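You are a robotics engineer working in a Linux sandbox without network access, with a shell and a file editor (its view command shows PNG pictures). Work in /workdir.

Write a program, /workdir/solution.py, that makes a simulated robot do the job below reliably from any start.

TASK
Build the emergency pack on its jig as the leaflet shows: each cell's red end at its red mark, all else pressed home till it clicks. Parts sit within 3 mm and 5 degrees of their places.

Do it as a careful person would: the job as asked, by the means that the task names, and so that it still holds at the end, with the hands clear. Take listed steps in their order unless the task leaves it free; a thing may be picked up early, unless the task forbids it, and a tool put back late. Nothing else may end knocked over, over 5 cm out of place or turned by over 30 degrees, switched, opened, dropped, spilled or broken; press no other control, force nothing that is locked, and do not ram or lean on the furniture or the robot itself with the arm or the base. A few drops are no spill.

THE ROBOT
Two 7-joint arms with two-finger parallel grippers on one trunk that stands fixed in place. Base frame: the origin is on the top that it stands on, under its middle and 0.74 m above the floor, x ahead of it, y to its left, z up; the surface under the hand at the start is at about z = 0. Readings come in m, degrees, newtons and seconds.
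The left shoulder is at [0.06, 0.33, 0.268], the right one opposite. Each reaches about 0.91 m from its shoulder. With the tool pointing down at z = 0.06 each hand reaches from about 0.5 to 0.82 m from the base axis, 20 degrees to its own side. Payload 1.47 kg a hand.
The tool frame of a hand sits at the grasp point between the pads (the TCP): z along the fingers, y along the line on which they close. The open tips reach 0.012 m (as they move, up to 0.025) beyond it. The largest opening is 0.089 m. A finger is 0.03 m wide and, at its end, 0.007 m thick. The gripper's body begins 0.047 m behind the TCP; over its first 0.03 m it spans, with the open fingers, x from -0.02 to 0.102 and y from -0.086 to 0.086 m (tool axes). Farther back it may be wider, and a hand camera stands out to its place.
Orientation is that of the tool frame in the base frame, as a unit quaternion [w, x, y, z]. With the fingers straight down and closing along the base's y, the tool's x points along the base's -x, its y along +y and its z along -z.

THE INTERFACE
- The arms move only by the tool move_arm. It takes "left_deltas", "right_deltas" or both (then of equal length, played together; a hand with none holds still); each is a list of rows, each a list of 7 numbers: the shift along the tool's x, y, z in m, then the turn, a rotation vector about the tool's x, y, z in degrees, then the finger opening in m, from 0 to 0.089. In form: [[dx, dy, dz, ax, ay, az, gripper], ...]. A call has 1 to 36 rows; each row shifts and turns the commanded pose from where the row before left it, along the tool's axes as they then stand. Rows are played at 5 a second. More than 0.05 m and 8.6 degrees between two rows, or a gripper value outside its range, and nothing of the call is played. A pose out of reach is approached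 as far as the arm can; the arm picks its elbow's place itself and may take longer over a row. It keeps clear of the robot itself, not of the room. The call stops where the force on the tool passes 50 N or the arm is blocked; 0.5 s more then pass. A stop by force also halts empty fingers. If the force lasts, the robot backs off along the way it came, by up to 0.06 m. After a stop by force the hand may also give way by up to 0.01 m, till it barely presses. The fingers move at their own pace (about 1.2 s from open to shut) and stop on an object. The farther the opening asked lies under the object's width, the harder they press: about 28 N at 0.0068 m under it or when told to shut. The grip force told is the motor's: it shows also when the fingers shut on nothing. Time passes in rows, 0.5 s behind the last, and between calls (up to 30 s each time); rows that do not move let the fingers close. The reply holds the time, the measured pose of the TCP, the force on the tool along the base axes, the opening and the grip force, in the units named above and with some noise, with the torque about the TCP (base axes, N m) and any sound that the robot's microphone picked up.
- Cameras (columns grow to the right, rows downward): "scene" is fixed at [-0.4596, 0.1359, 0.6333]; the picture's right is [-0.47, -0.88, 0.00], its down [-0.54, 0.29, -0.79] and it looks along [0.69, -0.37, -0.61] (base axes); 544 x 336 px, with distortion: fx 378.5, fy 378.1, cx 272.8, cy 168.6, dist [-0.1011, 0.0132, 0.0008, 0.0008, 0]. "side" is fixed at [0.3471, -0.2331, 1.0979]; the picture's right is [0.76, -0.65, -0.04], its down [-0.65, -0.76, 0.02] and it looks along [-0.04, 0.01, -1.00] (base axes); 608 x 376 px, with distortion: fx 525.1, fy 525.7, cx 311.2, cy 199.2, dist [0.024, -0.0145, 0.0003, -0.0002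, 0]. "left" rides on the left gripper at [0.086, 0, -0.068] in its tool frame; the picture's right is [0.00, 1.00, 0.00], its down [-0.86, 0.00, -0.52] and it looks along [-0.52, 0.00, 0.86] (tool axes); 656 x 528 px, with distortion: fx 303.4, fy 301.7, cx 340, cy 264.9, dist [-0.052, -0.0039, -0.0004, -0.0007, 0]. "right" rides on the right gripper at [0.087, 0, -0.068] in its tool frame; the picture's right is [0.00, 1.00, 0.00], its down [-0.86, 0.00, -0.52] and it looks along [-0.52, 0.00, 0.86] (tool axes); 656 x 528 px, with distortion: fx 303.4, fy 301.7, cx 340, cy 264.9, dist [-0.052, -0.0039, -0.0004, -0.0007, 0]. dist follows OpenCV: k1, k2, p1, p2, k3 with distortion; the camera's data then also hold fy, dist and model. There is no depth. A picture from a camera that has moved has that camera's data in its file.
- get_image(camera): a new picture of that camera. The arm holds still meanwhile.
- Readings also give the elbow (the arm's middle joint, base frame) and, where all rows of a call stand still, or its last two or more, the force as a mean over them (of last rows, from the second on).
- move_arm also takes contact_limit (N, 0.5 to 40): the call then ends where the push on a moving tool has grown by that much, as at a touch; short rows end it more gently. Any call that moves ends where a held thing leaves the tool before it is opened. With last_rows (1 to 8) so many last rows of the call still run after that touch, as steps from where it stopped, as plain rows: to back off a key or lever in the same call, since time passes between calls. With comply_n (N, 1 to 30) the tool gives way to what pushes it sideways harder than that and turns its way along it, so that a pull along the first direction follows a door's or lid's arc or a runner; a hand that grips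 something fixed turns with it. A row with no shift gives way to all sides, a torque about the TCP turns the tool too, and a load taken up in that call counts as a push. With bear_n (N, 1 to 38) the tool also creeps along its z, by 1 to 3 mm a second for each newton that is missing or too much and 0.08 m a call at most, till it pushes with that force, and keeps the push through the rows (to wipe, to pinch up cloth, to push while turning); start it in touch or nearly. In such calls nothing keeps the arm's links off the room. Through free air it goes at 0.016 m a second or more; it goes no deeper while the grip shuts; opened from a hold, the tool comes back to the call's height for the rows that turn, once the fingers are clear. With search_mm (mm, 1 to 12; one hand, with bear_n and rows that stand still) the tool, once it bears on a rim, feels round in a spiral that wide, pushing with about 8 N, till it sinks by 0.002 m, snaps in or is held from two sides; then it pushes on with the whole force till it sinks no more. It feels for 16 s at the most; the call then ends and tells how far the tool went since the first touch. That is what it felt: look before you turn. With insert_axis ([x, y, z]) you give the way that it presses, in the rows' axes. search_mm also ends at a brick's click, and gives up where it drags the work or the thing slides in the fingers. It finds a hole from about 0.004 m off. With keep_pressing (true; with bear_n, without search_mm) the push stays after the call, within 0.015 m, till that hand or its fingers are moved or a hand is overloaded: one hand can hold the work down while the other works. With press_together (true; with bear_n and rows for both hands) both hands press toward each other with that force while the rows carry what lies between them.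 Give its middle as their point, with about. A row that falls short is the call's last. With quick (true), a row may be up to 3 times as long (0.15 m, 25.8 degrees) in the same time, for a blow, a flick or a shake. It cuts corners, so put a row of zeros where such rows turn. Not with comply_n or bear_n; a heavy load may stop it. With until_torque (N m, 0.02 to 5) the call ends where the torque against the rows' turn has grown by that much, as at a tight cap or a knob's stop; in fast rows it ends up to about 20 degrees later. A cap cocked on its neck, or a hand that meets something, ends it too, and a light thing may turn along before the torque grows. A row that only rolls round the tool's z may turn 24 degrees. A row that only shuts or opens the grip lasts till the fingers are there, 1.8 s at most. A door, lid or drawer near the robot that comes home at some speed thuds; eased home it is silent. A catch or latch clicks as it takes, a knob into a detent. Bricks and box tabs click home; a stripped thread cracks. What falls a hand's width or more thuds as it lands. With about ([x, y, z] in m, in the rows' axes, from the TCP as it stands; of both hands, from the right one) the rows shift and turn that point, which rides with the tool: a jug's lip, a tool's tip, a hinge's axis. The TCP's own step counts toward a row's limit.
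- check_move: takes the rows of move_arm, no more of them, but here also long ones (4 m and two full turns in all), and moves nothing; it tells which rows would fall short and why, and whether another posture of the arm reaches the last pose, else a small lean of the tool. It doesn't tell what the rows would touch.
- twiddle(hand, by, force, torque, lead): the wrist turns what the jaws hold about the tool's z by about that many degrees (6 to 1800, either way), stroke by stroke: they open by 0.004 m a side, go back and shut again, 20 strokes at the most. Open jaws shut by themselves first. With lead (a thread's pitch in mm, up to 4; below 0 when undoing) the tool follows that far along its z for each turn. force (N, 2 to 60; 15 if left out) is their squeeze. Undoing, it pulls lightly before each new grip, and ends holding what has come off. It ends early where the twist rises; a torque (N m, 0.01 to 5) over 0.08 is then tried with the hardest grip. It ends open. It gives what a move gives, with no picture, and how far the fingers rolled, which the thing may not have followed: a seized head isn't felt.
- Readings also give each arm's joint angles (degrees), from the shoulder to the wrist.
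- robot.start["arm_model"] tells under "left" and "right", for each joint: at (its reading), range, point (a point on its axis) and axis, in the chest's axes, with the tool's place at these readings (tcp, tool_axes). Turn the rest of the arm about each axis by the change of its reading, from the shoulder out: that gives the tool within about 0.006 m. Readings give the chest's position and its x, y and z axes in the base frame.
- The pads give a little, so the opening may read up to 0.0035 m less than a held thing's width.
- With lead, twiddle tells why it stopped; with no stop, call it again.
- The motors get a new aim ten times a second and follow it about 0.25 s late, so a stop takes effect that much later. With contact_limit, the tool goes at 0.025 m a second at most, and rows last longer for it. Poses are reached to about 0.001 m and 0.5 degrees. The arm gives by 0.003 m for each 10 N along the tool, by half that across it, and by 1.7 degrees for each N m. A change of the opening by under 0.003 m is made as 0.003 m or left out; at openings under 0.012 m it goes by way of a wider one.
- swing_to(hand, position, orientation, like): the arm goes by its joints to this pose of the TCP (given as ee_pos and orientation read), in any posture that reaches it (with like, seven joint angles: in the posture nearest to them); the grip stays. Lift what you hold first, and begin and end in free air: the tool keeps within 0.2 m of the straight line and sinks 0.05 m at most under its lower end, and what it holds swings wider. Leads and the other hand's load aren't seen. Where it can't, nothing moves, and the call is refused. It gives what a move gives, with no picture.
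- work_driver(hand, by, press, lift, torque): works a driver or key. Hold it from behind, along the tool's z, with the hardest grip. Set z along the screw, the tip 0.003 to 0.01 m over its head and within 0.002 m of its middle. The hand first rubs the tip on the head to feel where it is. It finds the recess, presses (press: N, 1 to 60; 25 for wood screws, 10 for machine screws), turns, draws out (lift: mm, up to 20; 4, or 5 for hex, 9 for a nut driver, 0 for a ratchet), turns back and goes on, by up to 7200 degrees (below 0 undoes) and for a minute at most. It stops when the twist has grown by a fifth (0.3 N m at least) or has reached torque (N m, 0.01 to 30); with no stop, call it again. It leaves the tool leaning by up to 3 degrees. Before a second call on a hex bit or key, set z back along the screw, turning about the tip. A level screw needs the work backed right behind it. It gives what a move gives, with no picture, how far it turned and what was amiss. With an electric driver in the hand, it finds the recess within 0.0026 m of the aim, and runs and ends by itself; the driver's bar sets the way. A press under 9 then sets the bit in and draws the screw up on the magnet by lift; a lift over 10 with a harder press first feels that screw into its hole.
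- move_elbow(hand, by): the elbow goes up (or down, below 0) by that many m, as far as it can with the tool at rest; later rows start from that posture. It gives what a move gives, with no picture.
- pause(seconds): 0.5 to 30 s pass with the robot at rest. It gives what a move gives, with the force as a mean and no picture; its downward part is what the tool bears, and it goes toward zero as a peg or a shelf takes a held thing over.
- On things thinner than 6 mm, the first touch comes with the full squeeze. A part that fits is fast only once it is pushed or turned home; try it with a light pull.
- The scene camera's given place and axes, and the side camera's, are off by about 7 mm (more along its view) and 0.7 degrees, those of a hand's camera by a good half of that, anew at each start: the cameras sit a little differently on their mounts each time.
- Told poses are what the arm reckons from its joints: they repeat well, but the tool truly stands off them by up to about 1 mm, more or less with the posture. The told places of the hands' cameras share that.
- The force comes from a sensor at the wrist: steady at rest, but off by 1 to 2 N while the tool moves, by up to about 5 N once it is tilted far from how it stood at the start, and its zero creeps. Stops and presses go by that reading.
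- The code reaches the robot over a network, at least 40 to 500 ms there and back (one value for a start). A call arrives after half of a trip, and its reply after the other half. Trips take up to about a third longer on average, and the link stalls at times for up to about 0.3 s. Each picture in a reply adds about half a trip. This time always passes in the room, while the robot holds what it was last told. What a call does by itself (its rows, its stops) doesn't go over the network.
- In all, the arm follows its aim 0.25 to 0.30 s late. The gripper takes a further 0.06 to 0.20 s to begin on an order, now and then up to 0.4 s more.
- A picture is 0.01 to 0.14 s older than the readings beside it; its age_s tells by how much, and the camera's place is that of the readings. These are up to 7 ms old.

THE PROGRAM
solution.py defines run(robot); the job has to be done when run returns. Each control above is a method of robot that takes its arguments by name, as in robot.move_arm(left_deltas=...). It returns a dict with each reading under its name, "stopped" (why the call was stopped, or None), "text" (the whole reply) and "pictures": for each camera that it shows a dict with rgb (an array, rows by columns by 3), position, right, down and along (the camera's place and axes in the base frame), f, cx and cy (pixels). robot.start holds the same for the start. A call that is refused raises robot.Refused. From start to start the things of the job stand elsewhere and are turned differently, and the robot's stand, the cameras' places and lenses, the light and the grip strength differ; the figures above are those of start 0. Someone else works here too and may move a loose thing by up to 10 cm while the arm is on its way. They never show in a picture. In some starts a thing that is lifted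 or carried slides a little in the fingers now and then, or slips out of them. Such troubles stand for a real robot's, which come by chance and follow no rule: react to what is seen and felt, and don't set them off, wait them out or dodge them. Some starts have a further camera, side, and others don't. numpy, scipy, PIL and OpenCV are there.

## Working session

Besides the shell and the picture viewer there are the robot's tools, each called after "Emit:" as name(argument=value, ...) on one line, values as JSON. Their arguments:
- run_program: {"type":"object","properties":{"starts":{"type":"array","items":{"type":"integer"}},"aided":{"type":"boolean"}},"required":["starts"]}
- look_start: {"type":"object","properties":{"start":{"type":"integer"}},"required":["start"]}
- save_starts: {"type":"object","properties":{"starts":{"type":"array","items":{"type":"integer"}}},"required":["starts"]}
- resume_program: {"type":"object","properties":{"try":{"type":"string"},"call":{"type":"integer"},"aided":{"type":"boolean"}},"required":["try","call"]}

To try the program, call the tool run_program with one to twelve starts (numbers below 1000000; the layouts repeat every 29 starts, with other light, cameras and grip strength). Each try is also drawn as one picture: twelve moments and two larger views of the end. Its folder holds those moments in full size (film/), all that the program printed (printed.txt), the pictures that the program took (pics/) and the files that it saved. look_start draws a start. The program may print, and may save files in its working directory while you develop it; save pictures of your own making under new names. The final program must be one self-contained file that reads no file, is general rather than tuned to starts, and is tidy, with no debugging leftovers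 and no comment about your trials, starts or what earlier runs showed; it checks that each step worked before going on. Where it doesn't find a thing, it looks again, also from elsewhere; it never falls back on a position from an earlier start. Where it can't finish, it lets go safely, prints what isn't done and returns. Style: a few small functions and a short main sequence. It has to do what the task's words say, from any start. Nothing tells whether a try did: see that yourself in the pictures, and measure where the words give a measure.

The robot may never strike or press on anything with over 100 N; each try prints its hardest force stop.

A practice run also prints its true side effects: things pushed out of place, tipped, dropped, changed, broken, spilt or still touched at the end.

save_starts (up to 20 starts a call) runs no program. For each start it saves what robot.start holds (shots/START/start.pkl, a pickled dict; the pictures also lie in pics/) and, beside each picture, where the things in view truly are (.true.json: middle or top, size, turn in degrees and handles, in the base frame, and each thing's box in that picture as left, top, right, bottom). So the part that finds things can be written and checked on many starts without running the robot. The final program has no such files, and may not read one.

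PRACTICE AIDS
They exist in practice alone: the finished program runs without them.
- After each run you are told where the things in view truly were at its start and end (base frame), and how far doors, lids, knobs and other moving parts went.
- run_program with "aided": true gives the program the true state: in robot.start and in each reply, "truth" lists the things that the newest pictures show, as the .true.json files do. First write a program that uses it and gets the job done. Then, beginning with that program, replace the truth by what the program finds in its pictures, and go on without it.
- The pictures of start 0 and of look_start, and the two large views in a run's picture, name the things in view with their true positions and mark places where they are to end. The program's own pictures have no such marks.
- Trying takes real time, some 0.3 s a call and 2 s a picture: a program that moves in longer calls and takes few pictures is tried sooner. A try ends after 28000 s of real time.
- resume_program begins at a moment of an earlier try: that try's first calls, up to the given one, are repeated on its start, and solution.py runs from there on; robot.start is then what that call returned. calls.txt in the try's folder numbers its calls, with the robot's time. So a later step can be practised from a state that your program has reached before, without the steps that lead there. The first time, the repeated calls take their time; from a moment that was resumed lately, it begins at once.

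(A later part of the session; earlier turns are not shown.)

```bash
cd /workdir && cat src/d_arm.py
```

```text
# ---------------------------------------------------------------- the arms

OPEN = .089


class Arm:
    """One arm with its gripper and camera. While it holds a thing, held is that thing's pose in the tool frame."""

    def __init__(self, robot, name, bench):
        self.robot, self.name, self.bench = robot, name, bench
        self.chain = Chain(robot.start['arm_model'][name], np.array(robot.start['chest position']))
        self.opening, self.rest, self.correction, self.clicked = OPEN, None, np.eye(4), False
        self.load = self.held = self.holding = None
        self.trail, self.refused = [], []
        self.read(robot.start)
        self.aim = self.pose
        self.mount = inverse(self.pose) @ Picture(robot.start['pictures'][name]).told

    def read(self, reply):
        w, x, y, z = reply[self.name + '_orientation']
        self.pose = shift(*reply[self.name + '_ee_pos'])
        self.pose[:3, :3] = Rotation.from_quat([x, y, z, w]).as_matrix()
        self.q = np.radians(reply[self.name + '_joint angles'])
        self.force, self.width = np.array(reply[self.name + '_ft_force']), reply[self.name + '_opening']
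        self.clicked |= any(sound in str(reply.get('heard')) for sound in ('snap', 'click'))
        return reply

    def check_load(self):
        if self.load and self.width < self.holding - 4 * MM:
            thing, self.load = self.load, None
            thing.pose = shift(*(self.pose @ self.held)[:2, 3]) @ thing.kind.rests[0]
            self.bench.loose.append(thing)
            raise Trouble(f'the {thing.kind.name} slipped out of the fingers')

    def above(self, tool):
        return self.pose[2, 3] - tool[2, 3]

    @property
    def other(self):
        return next(arm for arm in self.bench.arms if arm is not self)

    @property
    def parked(self):
        return abs(self.q - self.rest).max() < .3

    def picture(self):
        picture = Picture(self.robot.get_image(camera=self.name)['pictures'][self.name], self.correction)
        self.pose = picture.told @ inverse(self.mount)
        self.bench.dress(picture, self)
        log_picture(self, picture)  #dev
        return picture

    def balls(self, q, opening, points=np.zeros((0, 3))):
        """The hand, with further points in its frame, and the links as balls in the base frame, for each posture."""
        T, places, axes = self.chain.forward(q)
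        hand = np.r_[hand_balls(opening), np.c_[points, np.zeros(len(points))]]
        centres = hand[:, :3] @ T[:, :3, :3].transpose(0, 2, 1) + T[:, None, :3, 3]
        hand = np.concatenate([centres, np.broadcast_to(hand[:, 3:], centres.shape[:2] + (1,))], 2)
        return hand, arm_balls(places, axes)

    def blocks(self, q):
        """The arm in a posture as obstacles."""
        balls = np.concatenate(self.balls(q, self.opening), 1)[0]
        return [block(shift(*ball[:3]), (0, 0, 0), ball[3] + .022) for ball in balls if ball[3] > .014]

    def room(self, q, blocks, opening, points=np.zeros((0, 3))):
        """The clearance of postures from obstacles and from the arm's own upper part; links need less than the hand."""
        hand, links = self.balls(q, opening, points)
        own = np.linalg.norm(hand[:, :, None, :3] - links[:, None, :5, :3], axis=3) - hand[:, :, 3:] - .05
        return np.min([own.min((1, 2)), clearance(hand, blocks), 2.5 * clearance(links[:, 4:], blocks, .016)], 0)

    def costs(self, poses, opening, things, lift=0., margin=0.):
        """Postures this high over tool poses, and how awkward each pose is: infinitely, if it cannot be taken.

        After failures the costs are shuffled a little, so that the next attempt goes another way.
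        """
        low, ok = self.chain.solve(poses)
        q, cost = low.copy(), np.full(len(low), np.inf)
        if lift and ok.any():
            q[ok], ok[ok.copy()] = self.chain.solve(raised(np.asarray(poses)[ok], lift), low[ok])
        if ok.any():
            blocks = self.bench.fixed + self.other.blocks(self.other.rest)
            fixed = np.min([self.room(each[ok], blocks, opening) for each in ([low, q] if lift else [q])], 0)
            near = self.room(low[ok], [TOP] + [thing.block() for thing in things], opening)
            tight = 1.5 * np.maximum(0, 1 - fixed / .04) ** 2 + .3 * np.maximum(0, 1 - near / .006)
            cost[ok] = np.where((fixed > .006) & (near > margin), self.chain.strain(low[ok]) + tight, np.inf)
        for posture in self.refused:
            cost += 5 * (abs(q - posture)[:, :6].max(1) < .2)
        luck = np.random.default_rng(self.bench.failures).random(len(q)) * min(self.bench.failures, 3) / 2
        return q, cost + luck + .3 * self.parked

    def waypoints(self, ends):
        """Postures for a swing to go by: with the hand drawn back from either end, then folded ones at random."""
        for q, T in zip(ends, self.chain.forward(ends)[0]):
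            outward = np.r_[T[:2, 3] - self.chain.foot, .1]
            ways = np.array([(0, 0, 1), -T[:3, 2], outward / np.linalg.norm(outward)])
            postures, ok = self.chain.solve([shift(*way * far) @ T for far in (.05, .12) for way in ways], q)
            yield from postures[ok]
        random = np.random.default_rng(self.bench.failures)
        for spread in np.linspace(0, 1, 100):
            q = ends[0] + (ends[1] - ends[0]) * random.choice([0, 1, random.random()], 7)
            shoulder, elbow = np.radians([-15, 125]) + spread * random.uniform(-.6, .6, 2)
            yield np.array([np.clip(q[0] + q[2] + spread * random.uniform(-.9, .9), -3, 3), shoulder, 0, elbow, 0,
                            np.pi - elbow - shoulder, q[6]])

    def route(self, goal):
        """Postures that lead to the goal posture through free air, if need be back the way the arm came; or None."""
        return self.search(goal, []) or self.trail and self.search(goal, self.trail[:-13:-1]) or None

    def search(self, goal, back):
        """Grows paths from the goal and from here, given the postures of a way back, until two of them meet."""
        blocks = [CLUTTER, *self.bench.fixed, *self.other.blocks(self.other.q), *[t.block() for t in self.bench.things]]
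        points = moved(self.held, self.load.kind.shape.frame(count=7)) if self.load else np.zeros((0, 3))
        ends = np.array([self.q, goal])
        least = self.room(ends, blocks, self.opening, points) - .003

        def advance(a, b):
            q = np.linspace(a, b, int(abs(b - a).max() / .06) + 2)
            wanted = np.minimum(.025, (least + .015 * abs(q[:, None] - ends).max(2)).min(1))
            free = self.room(q, blocks, self.opening, points) > wanted
            return b if free.all() else q[max(0, free.argmin() - 3)]

        def grow(tree, q):
            path = min(tree, key=lambda path: np.linalg.norm((path[-1] - q)[:6]) + .05 * len(path))
            path = [*path, advance(path[-1], q)]
            if abs(path[-1] - path[-2]).max() > .05:
                tree.append(path)
            return path

        def shortened(path):
            skip = next((i for i in range(len(path) - 1, 1, -1) if advance(path[0], path[i]) is path[i]), 1)
            return [path[skip], *shortened(path[skip:])] if len(path) > 1 else []

        trees = [[ends[0], *back[:count]] for count in range(len(back) + 1)], [[ends[1]]]
        for q in itertools.chain([goal], self.waypoints(ends)):
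            for side in (1, -1):
                path = grow(trees[::side][0], q)
                rest = grow(trees[::side][1], path[-1])
                if rest[-1] is path[-1]:
                    return shortened((path + rest[-2::-1])[::side])
        return None

    def swing(self, goal):
        """Goes by the joints to a posture, once the other arm is out of the way."""
        if goal is not self.rest:
            self.other.park()
        path = self.route(goal)
        if path is None:
            raise Trouble(f'the {self.name} arm has no free way')
        for station in path:
            self.trail.append(self.q)
            for q in np.linspace(self.q, station, int(abs(station - self.q)[0] / 1.1) + 2)[1:]:
                if abs(q - self.q).max() > .002:
                    self.swing_once(q)

    def swing_once(self, q):
        T = self.chain.forward(q)[0][0]
        x, y, z, w = Rotation.from_matrix(T[:3, :3]).as_quat().tolist()
        try:
            reply = self.read(self.robot.swing_to(hand=self.name, position=T[:3, 3].tolist(), orientation=[w, x, y, z],
                                                  like=np.degrees(q).tolist()))
        except self.robot.Refused as refusal:
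            log('REFUSED', refusal, np.degrees(self.q), np.degrees(q))  #dev
            if abs(q - self.q).max() < .25:
                self.refused.append(q)
                raise Trouble(f'the {self.name} arm was refused: {refusal}')
            self.swing_once((self.q + q) / 2)
            return self.swing_once(q)
        self.aim = self.pose if reply['stopped'] else T
        log_swing(self, q, reply)  #dev
        self.check_load()
        if reply['stopped']:
            raise Trouble(f'the {self.name} arm was stopped: {reply["stopped"]}')

    def park(self):
        if not self.parked:
            self.swing(self.rest)

    def play(self, rows, **options):
        reply = self.read(self.robot.move_arm(**{self.name + '_deltas': rows}, **options))
        for row in rows:
            self.aim = self.aim @ shift(*row[:3]) @ turn(*row[3:6])
        log_move(self, rows, options, reply)  #dev
        if reply['stopped'] or 'bear_n' in options:
            self.aim = self.pose
        self.check_load()
        return reply

    def line(self, goal, step=.015, **options):
        """Goes straight to a pose, in rows of about this length."""
        far, angle = gap(self.aim, goal)
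        count = min(36, int(max(far / step, angle / 4)) + 1)
        twist = rotation_vector(inverse(self.aim) @ goal) / count
        way = (goal[:3, 3] - self.aim[:3, 3]) / count
        return self.play([[*((self.aim @ turn(*twist * i))[:3, :3].T @ way).tolist(), *twist.tolist(), self.opening]
                          for i in range(count)], **options)

    def rise(self, height, **options):
        return self.line(raised(self.aim, height), **options)

    def stay(self, rows=1, **options):
        return self.play([[0, 0, 0, 0, 0, 0, self.opening]] * rows, **options)

    def bear(self, force, rows=8, **options):
        """Presses straight down with a force, giving way sideways."""
        axis = -self.pose[2, :3]
        return self.play([[*(axis * .05 * MM).tolist(), 0, 0, 0, self.opening]] * rows, bear_n=force, comply_n=2,
                         insert_axis=axis.tolist(), **options)

    def grip(self, opening):
        if opening != self.opening:
            self.opening = float(opening)
            self.stay()
```

```bash
cd /workdir && cat src/e_bench.py src/f_plan.py
```

```text
# ---------------------------------------------------------------- the bench

BENCH = np.array([.64, .43])  # half sizes; the jig is in the middle, partitions stand beyond its +x and +y
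SQUARE = .01


def viewpoints(target, distance, pitches):
    """Tool poses all round a target that have it in the free middle of the hand camera's picture."""
    aim = np.array([.0865, 0, -.068]) + distance * np.array([-.36, 0, .93])
    return np.array([shift(*target) @ down(yaw, pitch) @ shift(*-aim) for yaw in range(0, 360, 20) for pitch in pitches])


class Bench:
    """What is known of the bench: the jig, the leaflet, the parts, and which squares have been seen, and seen bare."""

    def __init__(self, robot):
        self.robot, self.arms = robot, [Arm(robot, name, self) for name in ('left', 'right')]
        self.stand = stand_blocks([arm.chain.foot for arm in self.arms])
        self.jig = self.leaflet = None
        self.loose, self.seated, self.doubts, self.failures = [], [], [], 0
        self.grid = np.stack(np.meshgrid(*[np.arange(SQUARE / 2 - half, half, SQUARE) for half in BENCH], [0]), -1)[:, :, 0]
        self.seen, self.bare = np.zeros((2, *self.grid.shape[:2]), bool)

    @property
    def things(self):
        return [self.jig, *self.seated, *self.loose]

    @property
    def wanted(self):
        return [kind for kind in KINDS if any(kind is step.kind for step in STEPS[len(self.seated):])]

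    def parent(self, step):
        return next(thing for thing in (self.jig, *self.seated) if thing.kind is step.parent)

    @property
    def squares(self):
        return moved(self.jig.pose, self.grid)

    def under(self, blocks, margin):
        """Which squares lie within a margin of these obstacles."""
        return clearance(balls_at(self.squares), blocks).reshape(self.bare.shape) < margin

    def footprint(self, thing):
        """The squares that become bare when a thing is taken away; a cell leaves its rack behind."""
        return self.under([] if thing.kind is CELL else [thing.block()], .015)

    @property
    def tall(self):
        """What stands up from the bench: the robot's stand and the leaflet with its prop."""
        if self.leaflet is None:
            return self.stand
        sheet, foot = self.leaflet.pose, self.leaflet.pose @ inverse(LEAN)
        return self.stand + [block(sheet @ shift(0, .163, -.035), (.21, .163, .035), .008),
                             block(foot @ shift(0, .165, .09), (.21, .03, .09), .008)]

    @property
    def fixed(self):
        return self.tall + [block(self.jig.pose @ shift(x=BENCH[0] + 1), (1, 5, 5), .01),
                            block(self.jig.pose @ shift(y=BENCH[1] + 1), (5, 1, 5), .01)]

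    def dress(self, picture, taker=None):
        """Tells a picture what is in view, and hides the robot, the leaflet and the room in it."""
        if taker:
            tool = inverse(taker.mount @ taker.correction)
            picture.riders = {Thing(hand_kind(round(taker.width / MM)), taker.pose): tool}
            if taker.load:
                picture.riders[taker.load] = tool @ taker.held
        picture.scene = [self.leaflet, self.jig, *self.seated] if self.leaflet else []
        blocks = [*self.tall]
        for arm in self.arms:
            links = arm.balls(arm.q, arm.opening)[1][0]
            blocks += [block(shift(*b[:3]), (0, 0, 0), b[3]) for b in links] if arm is taker else arm.blocks(arm.q)

        def covered(rays):
            mask = blocked(picture.eye, rays, blocks) | (rays[:, 2] > -.1)
            for thing, local in picture.riders.items():
                mask |= thing.kind.shape.hit(local, rays @ picture.camera[:3, :3])[1] >= 0
            if self.leaflet:
                ground = picture.eye - rays * picture.eye[2] / np.minimum(rays[:, 2:], -.1)
                mask |= (abs(moved(inverse(self.jig.pose), ground)[:, :2]) > BENCH - .01).any(1)
            return mask

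        picture.hide(covered)

    def find_jig(self):
        """Finds the jig, and the leaflet behind it, which tells the jig's ends apart."""
        shots = self.robot.start['pictures']
        for attempt in range(5):
            pictures = [Picture(data) for data in shots.values()]
            for name, picture in zip(shots, pictures):
                self.dress(picture, next((arm for arm in self.arms if arm.name == name), None))
            jigs = [jig for picture in pictures for jig in candidates(picture, JIG, []) if jig.score > .6]
            if jigs:
                self.jig = max(jigs, key=lambda jig: jig.score - .2 * jig.distance)
                if self.find_leaflet(pictures):
                    return
            for arm in self.arms:
                arm.line(raised(arm.pose, .02) @ turn(z=-35 * np.sign(arm.q[6]) * arm.chain.sense), contact_limit=8)
            shots = {name: self.robot.get_image(camera=name)['pictures'][name] for name in shots}
        raise Trouble('the jig and the leaflet were not found')

    def find_leaflet(self, pictures):
        sheet = np.random.default_rng(0).uniform((-.26, -.05, 0), (.26, .376, 0), (400, 3))
        on_it = np.where((abs(sheet - LEAFLET.shape.middle) < LEAFLET.shape.size / 2)[:, :2].all(1), 1, -1)
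        paper = np.zeros(len(COLOURS))
        paper[[CODE['grey'], CODE['bench'], CODE['wall']]] = .5, -1, -1

        def rate(poses):
            points = (poses @ LEAN)[:, None, :3, 3] + sheet @ (poses @ LEAN)[:, :3, :3].transpose(0, 2, 1)
            return sum(paper[picture.colour_at(picture.project(points))] @ on_it for picture in pictures) / len(sheet)

        behind = planar(*np.meshgrid(np.arange(-.2, .21, .03), np.arange(.05, .28, .025), (-8, 0, 8)))
        sides = [self.jig.pose, self.jig.pose @ turn(z=180)]
        (pose, score), side = max(((climb(rate, side @ behind, .02, 5), side) for side in sides), key=lambda s: s[0][1])
        log('leaflet', score, [float(round(climb(rate, side @ behind, .02)[1], 2)) for side in sides])  #dev
        if score > .3:
            leaflet = Thing(LEAFLET, pose @ LEAN)
            leaflet.pose = settle(leaflet, pictures, (8, 5), (5, 5, 0, 0, 0, 2))[0]
            self.jig.pose, self.leaflet = side, leaflet
        return self.leaflet is not None

    def make_room(self):
        """Folds each arm into a posture, turned away from the work, in which it waits."""
        for arm in self.arms:
            q = np.radians([(yaw, shoulder, 0, elbow, 0, 180 - shoulder - elbow, 0) for yaw in range(-90, 86, 5)
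                            for shoulder, elbow in ((-22, 108), (-22, 90), (-8, 75))])
            hands = arm.chain.forward(q)[0][:, :2, 3]
            work, mate = (np.linalg.norm(hands - spot, axis=1) for spot in (self.jig.pose[:2, 3], arm.other.chain.foot))
            worth = np.minimum(work, .55) + np.minimum(mate, .8) - .05 * abs(q[:, 0] - q[work.argmin(), 0]) + .1 * q[:, 3]
            arm.rest = q[np.argmax(worth + 50 * arm.room(q, self.fixed, OPEN))]
        with contextlib.suppress(Trouble):
            self.arms[1].park()
        for arm in self.arms:
            arm.park()

    def look(self, target, distance, arms=None, pitches=(25, 0, -20), wish=lambda sights: 0):
        """Takes a hand camera to where it sees the target; wish is the cost of each direction from the target."""
        for farther, leans in (((1, 1.35), pitches), ((1, 1.5, 2.2), (40, 20, -10, -35, -50, -60))):
            poses = np.concatenate([viewpoints(target, distance * factor, leans) for factor in farther])
            for arm, posture in self.best_views(target, poses, distance, arms or self.arms, wish)[:4]:
                with contextlib.suppress(Trouble):
                    arm.grip(OPEN)
                    arm.swing(posture)
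                    return arm, arm.picture()
        raise Trouble('no camera can get a view of the place')

    def best_views(self, target, poses, distance, arms, wish):
        """The arms and postures that take these tool poses with a free sight of the target, the best first."""
        sights = poses[:, :3, :3] @ self.arms[0].mount[:3, 3] + poses[:, :3, 3] - target
        lines = target + sights[:, None] * np.linspace(.1, 1, 10)[:, None]
        hidden = clearance(np.concatenate([lines, 0 * lines[..., :1]], 2), self.tall) < 0
        lengths = np.linalg.norm(sights, axis=1)
        options = []
        for arm in arms:
            q, cost = arm.costs(poses, OPEN, self.things, margin=.01)
            cost += wish(sights / lengths[:, None]) + 3 * (lengths / distance - 1) + 9 * hidden
            cost += .12 * abs(q - arm.q).max(1)
            options += [(c, arm, posture) for c, posture in zip(cost, q) if c < 9]
        return [option[1:] for option in sorted(options, key=lambda option: option[0])]

    def calibrate(self):
        """Finds how the hand cameras sit on their mounts, and the jig's exact place, from views all round the jig."""
        views = []
        for index, arm in enumerate(self.arms):
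            for along, way, pitch in ((-.09, 90, -10), (.09, 90, 20), (.03, 180, 0), (0, 270, 20), (-.03, 0, 10)):
                side = self.jig.pose[:3, :3] @ turn(z=way)[:3, 0]
                with contextlib.suppress(Trouble):
                    views.append((index, self.look(moved(self.jig.pose, (along, 0, 0)), .23, [arm], (pitch, 0, 35),
                                                   lambda sights: 2 - 4 * sights @ side)[1]))
        pictures = [picture for _, picture in views]
        self.jig.pose = settle(self.jig, pictures, (40, 30, 20), (20, 20, 0, 0, 0, 4))[0]

        def sights(x):
            return [inverse(picture.told @ nudge(x[6 + 6 * index:])) @ self.jig.pose @ nudge(x) for index, picture in views]

        x, support = adjust([(picture, self.jig) for picture in pictures], sights,
                            (5, 5, 0, 0, 0, 2, *2 * (4, 4, 4, .5, .5, .5)), (16, 10, 5, 3, 2))
        log('calibrated', x, support)  #dev
        if support < .4:
            raise Trouble('the cameras could not be checked against the jig')
        self.jig.pose = self.jig.pose @ nudge(x)
        for index, picture in views:
            self.arms[index].correction = nudge(x[6 + 6 * index:])
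            picture.camera = picture.told @ self.arms[index].correction
        pose, support = settle(self.leaflet, pictures, (30, 20, 10, 4), (15, 15, 0, 0, 0, 4))
        log('leaflet', inverse(self.leaflet.pose @ inverse(LEAN)) @ pose[:, 3] * 1e3, support)  #dev
        if support > .25:
            self.leaflet.pose = pose
        for picture in pictures:
            self.update(picture)

    def update(self, picture):
        """Takes in the loose parts that a picture shows, and forgets those that it shows to be gone."""
        squares = self.squares
        colours = picture.colour_at(picture.project(squares))
        near = np.linalg.norm(squares - picture.eye, axis=2) < .5
        self.seen |= near & (colours != CODE['hidden'])
        self.bare |= near & (colours == CODE['bench'])
        for thing in list(self.loose):
            colours = picture.colour_at(picture.project(moved(thing.pose, thing.kind.shape.skin[0])))
            if np.mean(colours == CODE['bench']) > .7 and np.linalg.norm(thing.middle - picture.eye) < .4:
                self.loose.remove(thing)
        for thing in detect(picture, self.wanted, [self.jig, *self.seated]):
            rivals = [other for other in self.loose if overlap(thing, other)]
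            if all(thing.merit > other.merit for other in rivals):
                self.loose = [other for other in self.loose if other not in rivals] + [thing]
        log_things(self)  #dev

    def explore(self, near):
        """Looks at a stretch of the bench near a point that has not been seen yet, if there is one."""
        squares = self.squares
        feet = np.min([np.linalg.norm(squares[..., :2] - arm.chain.foot, axis=2) for arm in self.arms], 0)
        unseen = ~self.seen & (feet < .9) & ~self.under(self.tall, .015) & (abs(self.grid[..., :2]) < BENCH - .02).all(2)
        worth = cv2.blur(unseen.astype(float), (21, 21)) * unseen
        if worth.max() < .02:
            return False
        target = squares[np.unravel_index(np.argmax(worth * np.exp(-np.linalg.norm(squares - near, axis=2) / .15)), feet.shape)]
        self.seen |= np.linalg.norm(squares - target, axis=2) < .04
        with contextlib.suppress(Trouble):
            self.update(self.look(target, .3, pitches=(10, -5, -20))[1])
        return True

    def openness(self, spots, points, thing):
        """How far the points, taken to each of the spots, stay from anything but bare bench and this thing."""
        free = self.bare | self.footprint(thing)
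        free &= ~self.under([other.block() for other in self.things if other is not thing] + self.tall, .006)
        distance = (cv2.distanceTransform(np.pad(free, 1).astype(np.uint8), cv2.DIST_L2, 5) - .5) * SQUARE
        local = inverse(self.jig.pose) @ spots
        places = points @ local[:, :2, :3].transpose(0, 2, 1) + local[:, None, :2, 3]
        return sample(distance, (places + BENCH) / SQUARE + .5).min(1)

    def suspects(self, kind):
        """The loose things that may be of a kind, the likeliest first; small ones are easily mistaken from afar."""
        return sorted((thing for thing in self.loose if thing.kind is kind or kind.small and thing.kind.small
                       and not thing.sure and FAMILY[thing.kind.mark] == FAMILY[kind.mark]),
                      key=lambda thing: -thing.score - (thing.kind is kind) - thing.sure)

    def survey(self):
        """Looks over the bench until there is something for each step."""
        for _ in range(10):
            alikes = [(kind.small and FAMILY[kind.mark]) or kind.name for kind, _, _ in STEPS]
            found = [(t.kind.small and FAMILY[t.kind.mark]) or t.kind.name for t in self.loose if t.score > .65]
            if all(found.count(key) >= alikes.count(key) for key in alikes) or not self.explore(self.jig.middle):
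                return

    def close_look(self, thing):
        """A picture of a thing from near by; of a small one aslant, so that its sides show."""
        return self.look(thing.middle, .09 + .4 * thing.kind.shape.size.max(), pitches=(25, 5, -20),
                         wish=lambda sights: thing.kind.small * 5 * np.maximum(0, sights[:, 2] - .7))[1]

    def examine(self, thing):
        """Looks closely at a thing until it is clear what it is and how it lies; None if it is not there."""
        expected, picture = thing, self.close_look(thing)
        self.loose.remove(thing)
        self.update(picture)
        near = [other for other in self.suspects(thing.kind) if np.linalg.norm(other.middle - thing.middle) < .02]
        if not near:
            return None
        thing, pictures = near[0], [picture]
        if thing.kind.small:
            kinds = [kind for kind in self.wanted if kind.small and FAMILY[kind.mark] == FAMILY[thing.kind.mark]]
            while True:
                best, second, *_ = guesses = identify(kinds, pictures, thing.middle, expected)
                log_guesses(guesses)  #dev
                if best.score > second.score + .15 or len(pictures) == 3:
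                    break
                pictures.append(self.look(best.middle, .1, wish=lambda sights: 3 - 4 * np.max(
                    [-sights @ guess.pose[:3, 2] for guess in (best, second)], 0))[1])
            thing.kind, thing.pose = best.kind, best.pose
        thing.sure = True
        return thing

    def find(self, kind):
        """A loose part of a kind, freshly examined."""
        last, rounds = self.jig.middle, 0
        for _ in range(40):
            suspects = self.suspects(kind)
            if suspects:
                last, thing = suspects[0].middle, self.examine(suspects[0])
                if thing and thing.kind is kind:
                    return thing
            elif not rounds or not self.explore(last):
                if rounds == 2:
                    break
                self.seen[:], rounds = False, rounds + 1
        raise Trouble(f'no {kind.name} was found')


# ---------------------------------------------------------------- planning how to take and put a part

LIFT = .036
SLACK = .012  # how much wider than a part the fingers are opened
AWKWARD = 3.5  # the cost above which it pays to move a part to a better place first
TIP_FROM, TIP_TO = 15, -64  # the pitch of the hand in taking a part that lies on its side, and in standing it up

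Plan = collections.namedtuple('Plan', 'purpose cost arm pose grasp width goal')


def pinch(point, yaw, pitch, floor, width, back=0.):
    """The tool with its fingertips over a point, or back from it toward the camera, their lowest corner at floor."""
    tips = shift(point[0], point[1], floor + .0143 * abs(np.sin(np.radians(pitch)))) @ turn(z=yaw) @ shift(x=-back)
    return tips @ down(0, pitch) @ shift(z=-tip_reach(width))


def span(thing, yaw):
    """How wide a thing is for fingers whose camera faces along yaw."""
    return np.ptp(moved(turn(z=-yaw) @ thing.pose, thing.kind.shape.corners)[:, 1])


def best_grasps(purpose, bench, thing, tools, width, extra=0., twins=(np.eye(4),)):
    """For each arm that can take a thing with one of these tool poses, given for each of its twins, the best way."""
    others = [other for other in bench.things if other is not thing]
    for arm in bench.arms:
        cost = arm.costs(tools, width + SLACK, others, LIFT)[1] + (extra(arm) if callable(extra) else extra)
        if cost.min() < np.inf:
            pose = thing.pose @ twins[cost.argmin() * len(twins) // len(tools)]
            yield Plan(purpose, cost.min(), arm, pose, inverse(pose) @ tools[cost.argmin()], width, None)


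def seating_plans(bench, thing, seat):
    """Ways to take an upright thing so that the same hold brings it into its seat."""
    kind = thing.kind
    pitches, offsets = ((0, -12, 12, -28, 28), (0, -.04, .04, -.08, .08)) if kind is CASE else ((0, -12, 12), [0])
    ways = np.array(list(itertools.product((0, 180), pitches, offsets)))
    grasps = np.array([pinch(kind.hold + (along, 0, 0), kind.facing + side, pitch, kind.hold[2], kind.width)
                       for side, pitch, along in ways])

    def at_seat(arm):
        cost = arm.costs(seat @ grasps, kind.width + SLACK, [], LIFT)[1] + abs(ways[:, 1:]) @ (1 / 8, 12)
        return np.tile(cost, len(kind.twins))

    tools = np.concatenate([thing.pose @ twin @ grasps for twin in kind.twins])
    return best_grasps('seat', bench, thing, tools, kind.width, at_seat, kind.twins)


def tipping_plans(bench, thing):
    """Ways to take a small thing by the corners of the pads, so that a quarter turn brings its top further up."""
    top = thing.pose[:3, 2]
    for way in [top] if abs(top[2]) < .7 else [side * thing.pose[:3, axis] for axis in (0, 1) for side in (-1, 1)]:
        yaw = heading(-way)
        back = .0165 - span(thing, yaw + 90) / 2
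        tools = [pinch(thing.middle, yaw, TIP_FROM, 1.3 * MM, span(thing, yaw), back)]
        yield from best_grasps('tip', bench, thing, tools, span(thing, yaw))


def moving_plans(bench, thing):
    """Ways to take a thing just to put it elsewhere: the hand may lean far, and be askew or off its middle."""
    kind = thing.kind
    floor = 1.5 * MM if kind.small else moved(thing.pose, kind.hold)[2] + 3.5 * MM * (kind is BOARD)
    corners = moved(thing.pose, kind.shape.corners)
    level = heading(thing.pose[:3, np.argmin(abs(thing.pose[2, :2]))])
    for skew in range(0, 180, 18):
        frame = turn(z=level + skew)
        solid = moved(inverse(frame), corners[corners[:, 2] > floor])
        middle, (length, width, _) = (solid.min(0) + solid.max(0)) / 2, np.ptp(solid, axis=0)
        if width + SLACK < OPEN:
            offsets = (0, -.04, .04) if length > .1 else (0, -.005, .005)
            ways = np.array(list(itertools.product((0, 180), range(-60, 41, 10), offsets)))
            tools = [pinch(moved(frame, middle + (along, 0, 0)), level + skew + side, pitch, floor, width,
                           -np.clip(.3 * pitch, -9, 9) * MM) for side, pitch, along in ways]
            askew = abs(np.sin(np.radians(2 * skew))) * (len(kind.twins) < 12)
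            yield from best_grasps('move', bench, thing, tools, width, abs(ways[:, 1:]) @ (1 / 40, .6 / offsets[2]) + 1.5 * askew)


def next_plans(bench, thing, seat):
    return sorted(seating_plans(bench, thing, seat) if thing.upright else tipping_plans(bench, thing),
                  key=lambda plan: plan.cost)


def with_goal(bench, thing, seat, plan, limit):
    """The plan with a free spot to put the thing on, from which the next step costs less than limit; or None."""
    tool, tipping = thing.pose @ plan.grasp, plan.purpose == 'tip'
    pitch = TIP_TO - TIP_FROM if tipping else 0
    posed = resting(thing.kind.shape, tool @ turn(y=-pitch) @ inverse(plan.grasp))[0]
    ended = resting(thing.kind.shape, tool @ turn(y=90 * tipping) @ inverse(plan.grasp))[0]
    others = [other for other in bench.things if other is not thing]
    hand = hand_balls(plan.width + SLACK)
    hand = moved(posed @ plan.grasp, hand[moved(posed @ plan.grasp, hand[:, :3])[:, 2] - hand[:, 3] < .035, :3])
    random, squares = np.random.default_rng(bench.failures), bench.squares.reshape(-1, 3)
    squares = squares[abs(np.linalg.norm(squares[:, :2] - plan.arm.chain.foot, axis=1) - .48) < .24]
    spots = planar(*squares[random.integers(len(squares), size=4000), :2].T, random.uniform(0, 360, 4000))
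    room = np.minimum(bench.openness(spots, moved(posed, thing.kind.shape.frame()), thing) - .02,
                      bench.openness(spots, hand, thing) - .012)
    places = spots[:, :3, 3]
    dislike = sum(np.linalg.norm(places - end, axis=1) for end in (thing.middle, bench.jig.middle))
    dislike += 4 * (.15 - clearance(balls_at(places + (0, 0, .1)), bench.tall, .15)) + 8 * np.maximum(0, .15 - places[:, 0])
    keep = np.flatnonzero(room > 0)[np.argsort((dislike + (.6 + bench.failures) * random.random(len(spots)))[room > 0])[:200]]
    if not len(keep):
        return None
    cost = plan.arm.costs(spots[keep] @ posed @ plan.grasp, plan.width + SLACK, others, LIFT)[1]
    cost += 1.5 * dislike[keep] + np.maximum(0, 1 - room[keep] / .03)
    plans = []
    for rank, i in enumerate(np.argsort(cost)[:80]):
        if cost[i] < np.inf and not (plans and (rank > 12 or cost[i] > min(plan.cost for plan in plans) - .5)):
            then = [step.cost for step in next_plans(bench, Thing(thing.kind, spots[keep[i]] @ ended), seat)]
            plans += [plan._replace(cost=cost[i] + c, goal=spots[keep[i]] @ posed) for c in then[:1] if c < limit]
    return min(plans, key=lambda plan: plan.cost, default=None)


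def choose_plan(bench, thing, seat):
    """How to go on with a thing: to its seat, upright, or to a better place."""
    direct = next_plans(bench, thing, seat)

    def options():
        yield from (plan for plan in direct if plan.cost < AWKWARD)
        moves = sorted(moving_plans(bench, thing), key=lambda plan: plan.cost)
        yield from sorted(direct + [plan._replace(cost=plan.cost + 1) for plan in moves[:6]], key=lambda plan: plan.cost)

    limit = direct[0].cost - .7 if thing.upright and direct else np.inf
    for plan in options():
        plan = plan if plan.purpose == 'seat' else with_goal(bench, thing, seat, plan, limit)
        if plan:
            return plan
    bench.explore(bench.jig.middle)
    raise Trouble(f'no way was found to take the {thing.kind.name}')
```

```bash
cd /workdir && cat src/g_work.py; cat dev/build.py
```

```text
# ---------------------------------------------------------------- taking and putting

def hover(arm, tool, height):
    """Swings to this height over a tool pose."""
    q, cost = arm.costs([tool], arm.opening, [], height, -1)
    if cost[0] == np.inf:
        raise Trouble(f'the {arm.name} arm cannot reach the place')
    arm.swing(q[0])


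def take(bench, thing, plan):
    """Takes a thing as planned and lifts it."""
    arm, thing.pose = plan.arm, plan.pose
    arm.other.park()
    arm.grip(plan.width + SLACK)
    hover(arm, thing.pose @ plan.grasp, LIFT)
    thing.sure = False
    for _ in range(3):
        before, picture = thing.pose, arm.picture()
        pose, support = settle(thing, [picture], (10, 5, 3, 2), (3, 3, 0, 0, 0, 8 * (len(thing.kind.twins) < 12)))
        log('over', thing.kind.name, np.multiply(gap(before, pose), (1e3, 1)), support, agreement(picture, thing.kind, pose))  #dev
        if support < .4:
            raise Trouble(f'the {thing.kind.name} is no longer where it was seen')
        thing.pose = pose
        arm.line(raised(pose @ plan.grasp, LIFT - .012))
        if gap(before, pose)[0] < 2.5 * MM:
            break
    log_truth(bench, thing)  #dev
    if arm.line(thing.pose @ plan.grasp, .004, contact_limit=6)['stopped']:
        raise Trouble(f'the fingers met something on the way to the {thing.kind.name}')
    arm.grip(0)
    if not (.006 if plan.purpose == 'move' else plan.width - 4.5 * MM) < arm.width < plan.width + 2 * MM:
        arm.grip(plan.width + SLACK)
        raise Trouble(f'the fingers did not close on the {thing.kind.name}')
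    arm.load, arm.held, arm.holding = thing, inverse(arm.pose) @ thing.pose, arm.width
    bench.loose.remove(thing)
    bench.bare |= bench.footprint(thing)
    arm.rise(LIFT)


def release(arm, slack):
    """Lets go of the held thing; returns it with the pose it was left in."""
    thing, arm.load = arm.load, None
    thing.pose = arm.pose @ arm.held
    arm.grip(arm.width + slack)
    return thing


def put(bench, arm, goal):
    """Sets the held thing down on the bench."""
    tool = goal @ inverse(arm.held)
    hover(arm, tool, LIFT)
    if not arm.line(raised(tool, 3 * MM), .004, contact_limit=6)['stopped']:
        arm.line(raised(tool, -2 * MM), .0007, contact_limit=4)
    thing = release(arm, .008)
    thing.sure = True
    bench.loose.append(thing)
    arm.rise(LIFT)


def clear_hands(bench):
    """Brings the hands up into free air, and puts what they hold back where it was taken."""
    for arm in bench.arms:
        if arm.pose[2, 3] < .09:
            arm.rise(.1 - arm.pose[2, 3], contact_limit=15)
        if arm.load:
            put(bench, arm, arm.load.pose)


# ---------------------------------------------------------------- seating

PLAY = 2.2 * MM  # a part that is this close above its seat has entered it


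def measure_hold(arm, picture):
    """How the held thing sits in the fingers; it may have slid."""
    tool, around, fits = inverse(arm.mount @ arm.correction), shift(z=tip_reach(arm.width) - .006), []

    def held(x):
        return around @ nudge(x) @ inverse(around) @ arm.held

    for sigma, reaches in (((1.5, .5, 0, 0, 0, .5), (6, 3, 2)), ((4, .5, 4, .3, 6, .5), (24, 12, 6, 3, 2))):
        x, support = adjust([(picture, arm.load)], lambda x: [tool @ held(x)], sigma, reaches)
        log('hold', x, support)  #dev
        fits.append((support - .2 * len(fits), held(x)))
    support, pose = max(fits, key=lambda fit: fit[0])
    if support < .25:
        raise Trouble(f'the {arm.load.kind.name} is not in the fingers as it should be')
    return pose


def measure_parent(bench, pictures, parent):
    """Where the pictures show the thing that the next part goes on; it has a little play on the jig."""
    things = list({bench.jig: 0, parent: 0})
    views = list(itertools.product(pictures, things))

    def pose(thing, x):
        return bench.jig.pose @ nudge(x) @ inverse(bench.jig.pose) @ thing.pose @ nudge(x[6:] * (thing is not bench.jig))

    x, support = adjust(views, lambda x: [inverse(picture.camera) @ pose(thing, x) for picture, thing in views],
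                        (.7, .7, .6, .15, .15, .3, .5, .5, .1, 0, 0, .3), (6, 3, 2))
    log('parent', x, support)  #dev
    return pose(parent, x)


def line_up(bench, arm, step):
    """Brings the held part just over its seat; returns the pose of the tool with the part home."""
    parent, pictures = bench.parent(step), []
    tool = parent.pose @ step.seat @ inverse(arm.held)
    top = max(moved(thing.pose, thing.kind.shape.corners)[:, 2].max() for thing in (bench.jig, *bench.seated))
    height = top + .012 - (parent.pose @ step.seat)[2, 3]
    hover(arm, tool, height)
    for _ in range(3):
        pictures.append(arm.picture())
        before, arm.held = tool, measure_hold(arm, pictures[-1])
        tool = measure_parent(bench, pictures, parent) @ step.seat @ inverse(arm.held)
        arm.line(raised(tool, height))
        if np.less(gap(before, tool), (2.5 * MM, 2)).all():
            break
    arm.line(raised(tool, step.kind.entry + 3 * MM), .004, contact_limit=5)
    log('aim', (inverse(tool) @ arm.pose)[:3, 3] * 1e3, rotation_vector(inverse(tool) @ arm.pose))  #dev
    return tool


def press(arm, tool, forces):
    """Presses harder and harder until there is a click, or the tool is past where the part would be home."""
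    for force in forces:
        if not arm.clicked and arm.above(tool) > -2 * MM:
            arm.bear(force)
            log('press', force, (inverse(tool) @ arm.pose)[:3, 3] * 1e3, rotation_vector(inverse(tool) @ arm.pose))  #dev


def insert(arm, tool, kind):
    """Goes down with the held part, feels for its seat if it lands on a rim, and presses it in."""
    arm.line(raised(tool, -2 * MM), .001, contact_limit=3)
    touch = arm.pose
    log('touch', (inverse(tool) @ arm.pose)[:3, 3] * 1e3)  #dev
    press(arm, tool, (10, 17) if kind.clicks else (10,))
    if not arm.clicked and arm.above(touch) > -1.5 * MM and arm.above(tool) > PLAY:
        arm.bear(2)
        arm.stay(4, bear_n=12, search_mm=4, insert_axis=(-arm.pose[2, :3]).tolist())
        log('search', (inverse(tool) @ arm.pose)[:3, 3] * 1e3, rotation_vector(inverse(tool) @ arm.pose))  #dev
        aside = (arm.pose - tool)[:2, 3]
        arm.line(shift(*aside * max(0, 1 - MM / np.linalg.norm(aside)), arm.above(tool)) @ tool)
    press(arm, tool, (24, 30, 36) if kind.clicks else ())
    arm.bear(18)
    log('home', (inverse(tool) @ arm.pose)[:3, 3] * 1e3, rotation_vector(inverse(tool) @ arm.pose))  #dev
    arm.bear(2)


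def engaged(arm, tool, kind):
    """Whether the held part has entered its seat; it may instead have slid up between the fingers."""
    if arm.clicked:
        return True
    seat = tool @ arm.held
    arm.held = measure_hold(arm, arm.picture())
    log('engaged', (arm.pose @ arm.held - seat)[:3, 3] * 1e3)  #dev
    return (arm.pose @ arm.held - seat)[2, 3] < max(PLAY, kind.clicks * (kind.entry - 1.5 * MM))


def press_on_top(arm, tool, kind):
    """Presses a part that is only partly home with the shut fingertips, which cannot slip along it."""
    top = raised(tool, kind.shape.high[2] - kind.hold[2] + tip_reach(0) - tip_reach(kind.width))
    arm.line(raised(top, kind.entry + 4 * MM))
    arm.grip(0)
    arm.line(raised(top, -2 * MM), .001, contact_limit=3)
    log('top touch', (inverse(top) @ arm.pose)[:3, 3] * 1e3)  #dev
    press(arm, top, (12, 20, 26, 32, 38) if kind.clicks else ())
    arm.bear(20)
    arm.bear(2)
    arm.rise(LIFT - .01)
    arm.grip(kind.width + SLACK)


def sits_well(bench, picture, thing, parent):
    """Whether a picture shows a part down in its place."""
    views = [(picture, each) for each in {bench.jig: 0, parent: 0, thing: 0}]
    around = shift(*thing.middle)

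    def pose(each, x):
        return around @ nudge(x) @ nudge(x[6:] * (each is thing)) @ inverse(around) @ each.pose

    x, _ = adjust(views, lambda x: [inverse(picture.camera) @ pose(each, x) for _, each in views],
                  (.7, .7, .6, .15, .15, .3, .4, .4, 3, 2, 2, 1), (10, 5, 3, 2))
    support = adjust([(picture, thing)], lambda _: [inverse(picture.camera) @ pose(thing, x)], (1,), (2,))[1]
    log('sits', x[:6], x[6:], support, agreement(picture, thing.kind, pose(thing, x)))  #dev
    return support > .2 and x[8] < 2.5 and np.linalg.norm(x[9:]) < 5


def seat_part(bench, arm, step):
    """Puts the held part into its seat, presses it home and checks it."""
    kind, parent, arm.clicked = step.kind, bench.parent(step), False
    for _ in range(3):
        tool = line_up(bench, arm, step)
        insert(arm, tool, kind)
        if engaged(arm, tool, kind):
            break
        arm.rise(.015)
    else:
        raise Trouble(f'the {kind.name} did not go into its seat')
    thing = release(arm, .005)
    arm.rise(LIFT)
    thing.pose = parent.pose @ step.seat
    bench.seated.append(thing)
    for attempt in range(3):
        if sits_well(bench, arm.picture(), thing, parent) and (arm.clicked or not kind.clicks):
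            break
        if attempt < 2:
            press_on_top(arm, tool, kind)
    else:
        bench.doubts.append(f'the {kind.name} may not be home')


# ---------------------------------------------------------------- the job

def fit_part(bench, step):
    """Finds the part for a step and seats it, standing it up or moving it first where that is needed."""
    bench.failures = 0
    for _ in range(12):
        try:
            clear_hands(bench)
            thing = bench.find(step.kind)
            plan = choose_plan(bench, thing, bench.parent(step).pose @ step.seat)
            log_plan(bench, thing, plan)  #dev
            take(bench, thing, plan)
            if plan.purpose == 'seat':
                return seat_part(bench, plan.arm, step)
            put(bench, plan.arm, plan.goal)
        except Trouble as trouble:
            print(f'Trying again: {trouble}.')
            bench.failures += 1
            log_failure(bench, trouble)  #dev
    raise Trouble(f'the {step.kind.name} could not be fitted')


def prepare(bench):
    bench.find_jig()
    bench.make_room()
    bench.calibrate()
    bench.survey()


def withdraw(bench):
    """Leaves the hands empty and clear of the work."""
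    with contextlib.suppress(Trouble):
        clear_hands(bench)
    for arm in bench.arms:
        with contextlib.suppress(Trouble):
            if arm.load:
                arm.rise(-arm.pose[2, 3], step=.004, contact_limit=5)
                release(arm, .008)
                arm.rise(LIFT)
            if arm.rest is not None:
                arm.park()


def run(robot):
    bench = Bench(robot)
    try:
        prepare(bench)
        for step in STEPS[len(bench.seated):]:
            log_state(bench)  #dev
            fit_part(bench, step)
    except Trouble as trouble:
        missing = ', '.join(step.kind.name for step in STEPS[len(bench.seated):])
        bench.doubts.append(f'{trouble}, so these are not fitted: {missing}')
    withdraw(bench)
    print(f'Not done: {"; ".join(bench.doubts)}.' if bench.doubts else 'The pack is built.')
"""build.py [final] [resume=RUN:CALL] [stop=N] [extra=file]"""
import sys,glob,pickle,zlib,base64,re
opts=dict((a.split('=')+[''])[:2] for a in sys.argv[1:])
s=''.join(open(f).read() for f in sorted(glob.glob('/workdir/src/*.py'))).rstrip()+'\n'
if 'final' in opts:
    s=''.join(l for l in s.splitlines(True) if not l.rstrip().endswith('#dev'))
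else:
    if 'extra' in opts: s+='\n\n'+open(opts['extra']).read()
    s+=open('/workdir/dev/hooks.py').read()
    if 'resume' in opts:
        r,c=opts['resume'].split(':'); D=pickle.load(open(glob.glob(f'/workdir/runs/{r}*/dev.pkl')[0],'rb'))
        c=int(c)
        if c not in D['states']:
            g=D['states'][max(k for k in D['states'] if k<=c)] if any(k<=c for k in D['states']) else D['start']
            D['states'][c]=dict([p for p in D['pics'] if p['call']==c][0],seen=g['seen'],bare=g['bare'])
        s+=f"\nDEV['resume'] = {base64.b64encode(zlib.compress(pickle.dumps((int(c),D['states'][int(c)]))))!r}\n"
    if 'maxfail' in opts: s+=f"DEV['maxfail'] = {opts['maxfail']}\n"
    if 'top' in opts: s+=f"DEV['top'] = {opts['top'].split(',')}\n"
    if 'stop' in opts: s+=f"DEV['stop'] = {opts['stop']}\n"
compile(s,'solution.py','exec')
open('/workdir/solution.py','w').write(s); print(len(s.splitlines()),'lines')
```

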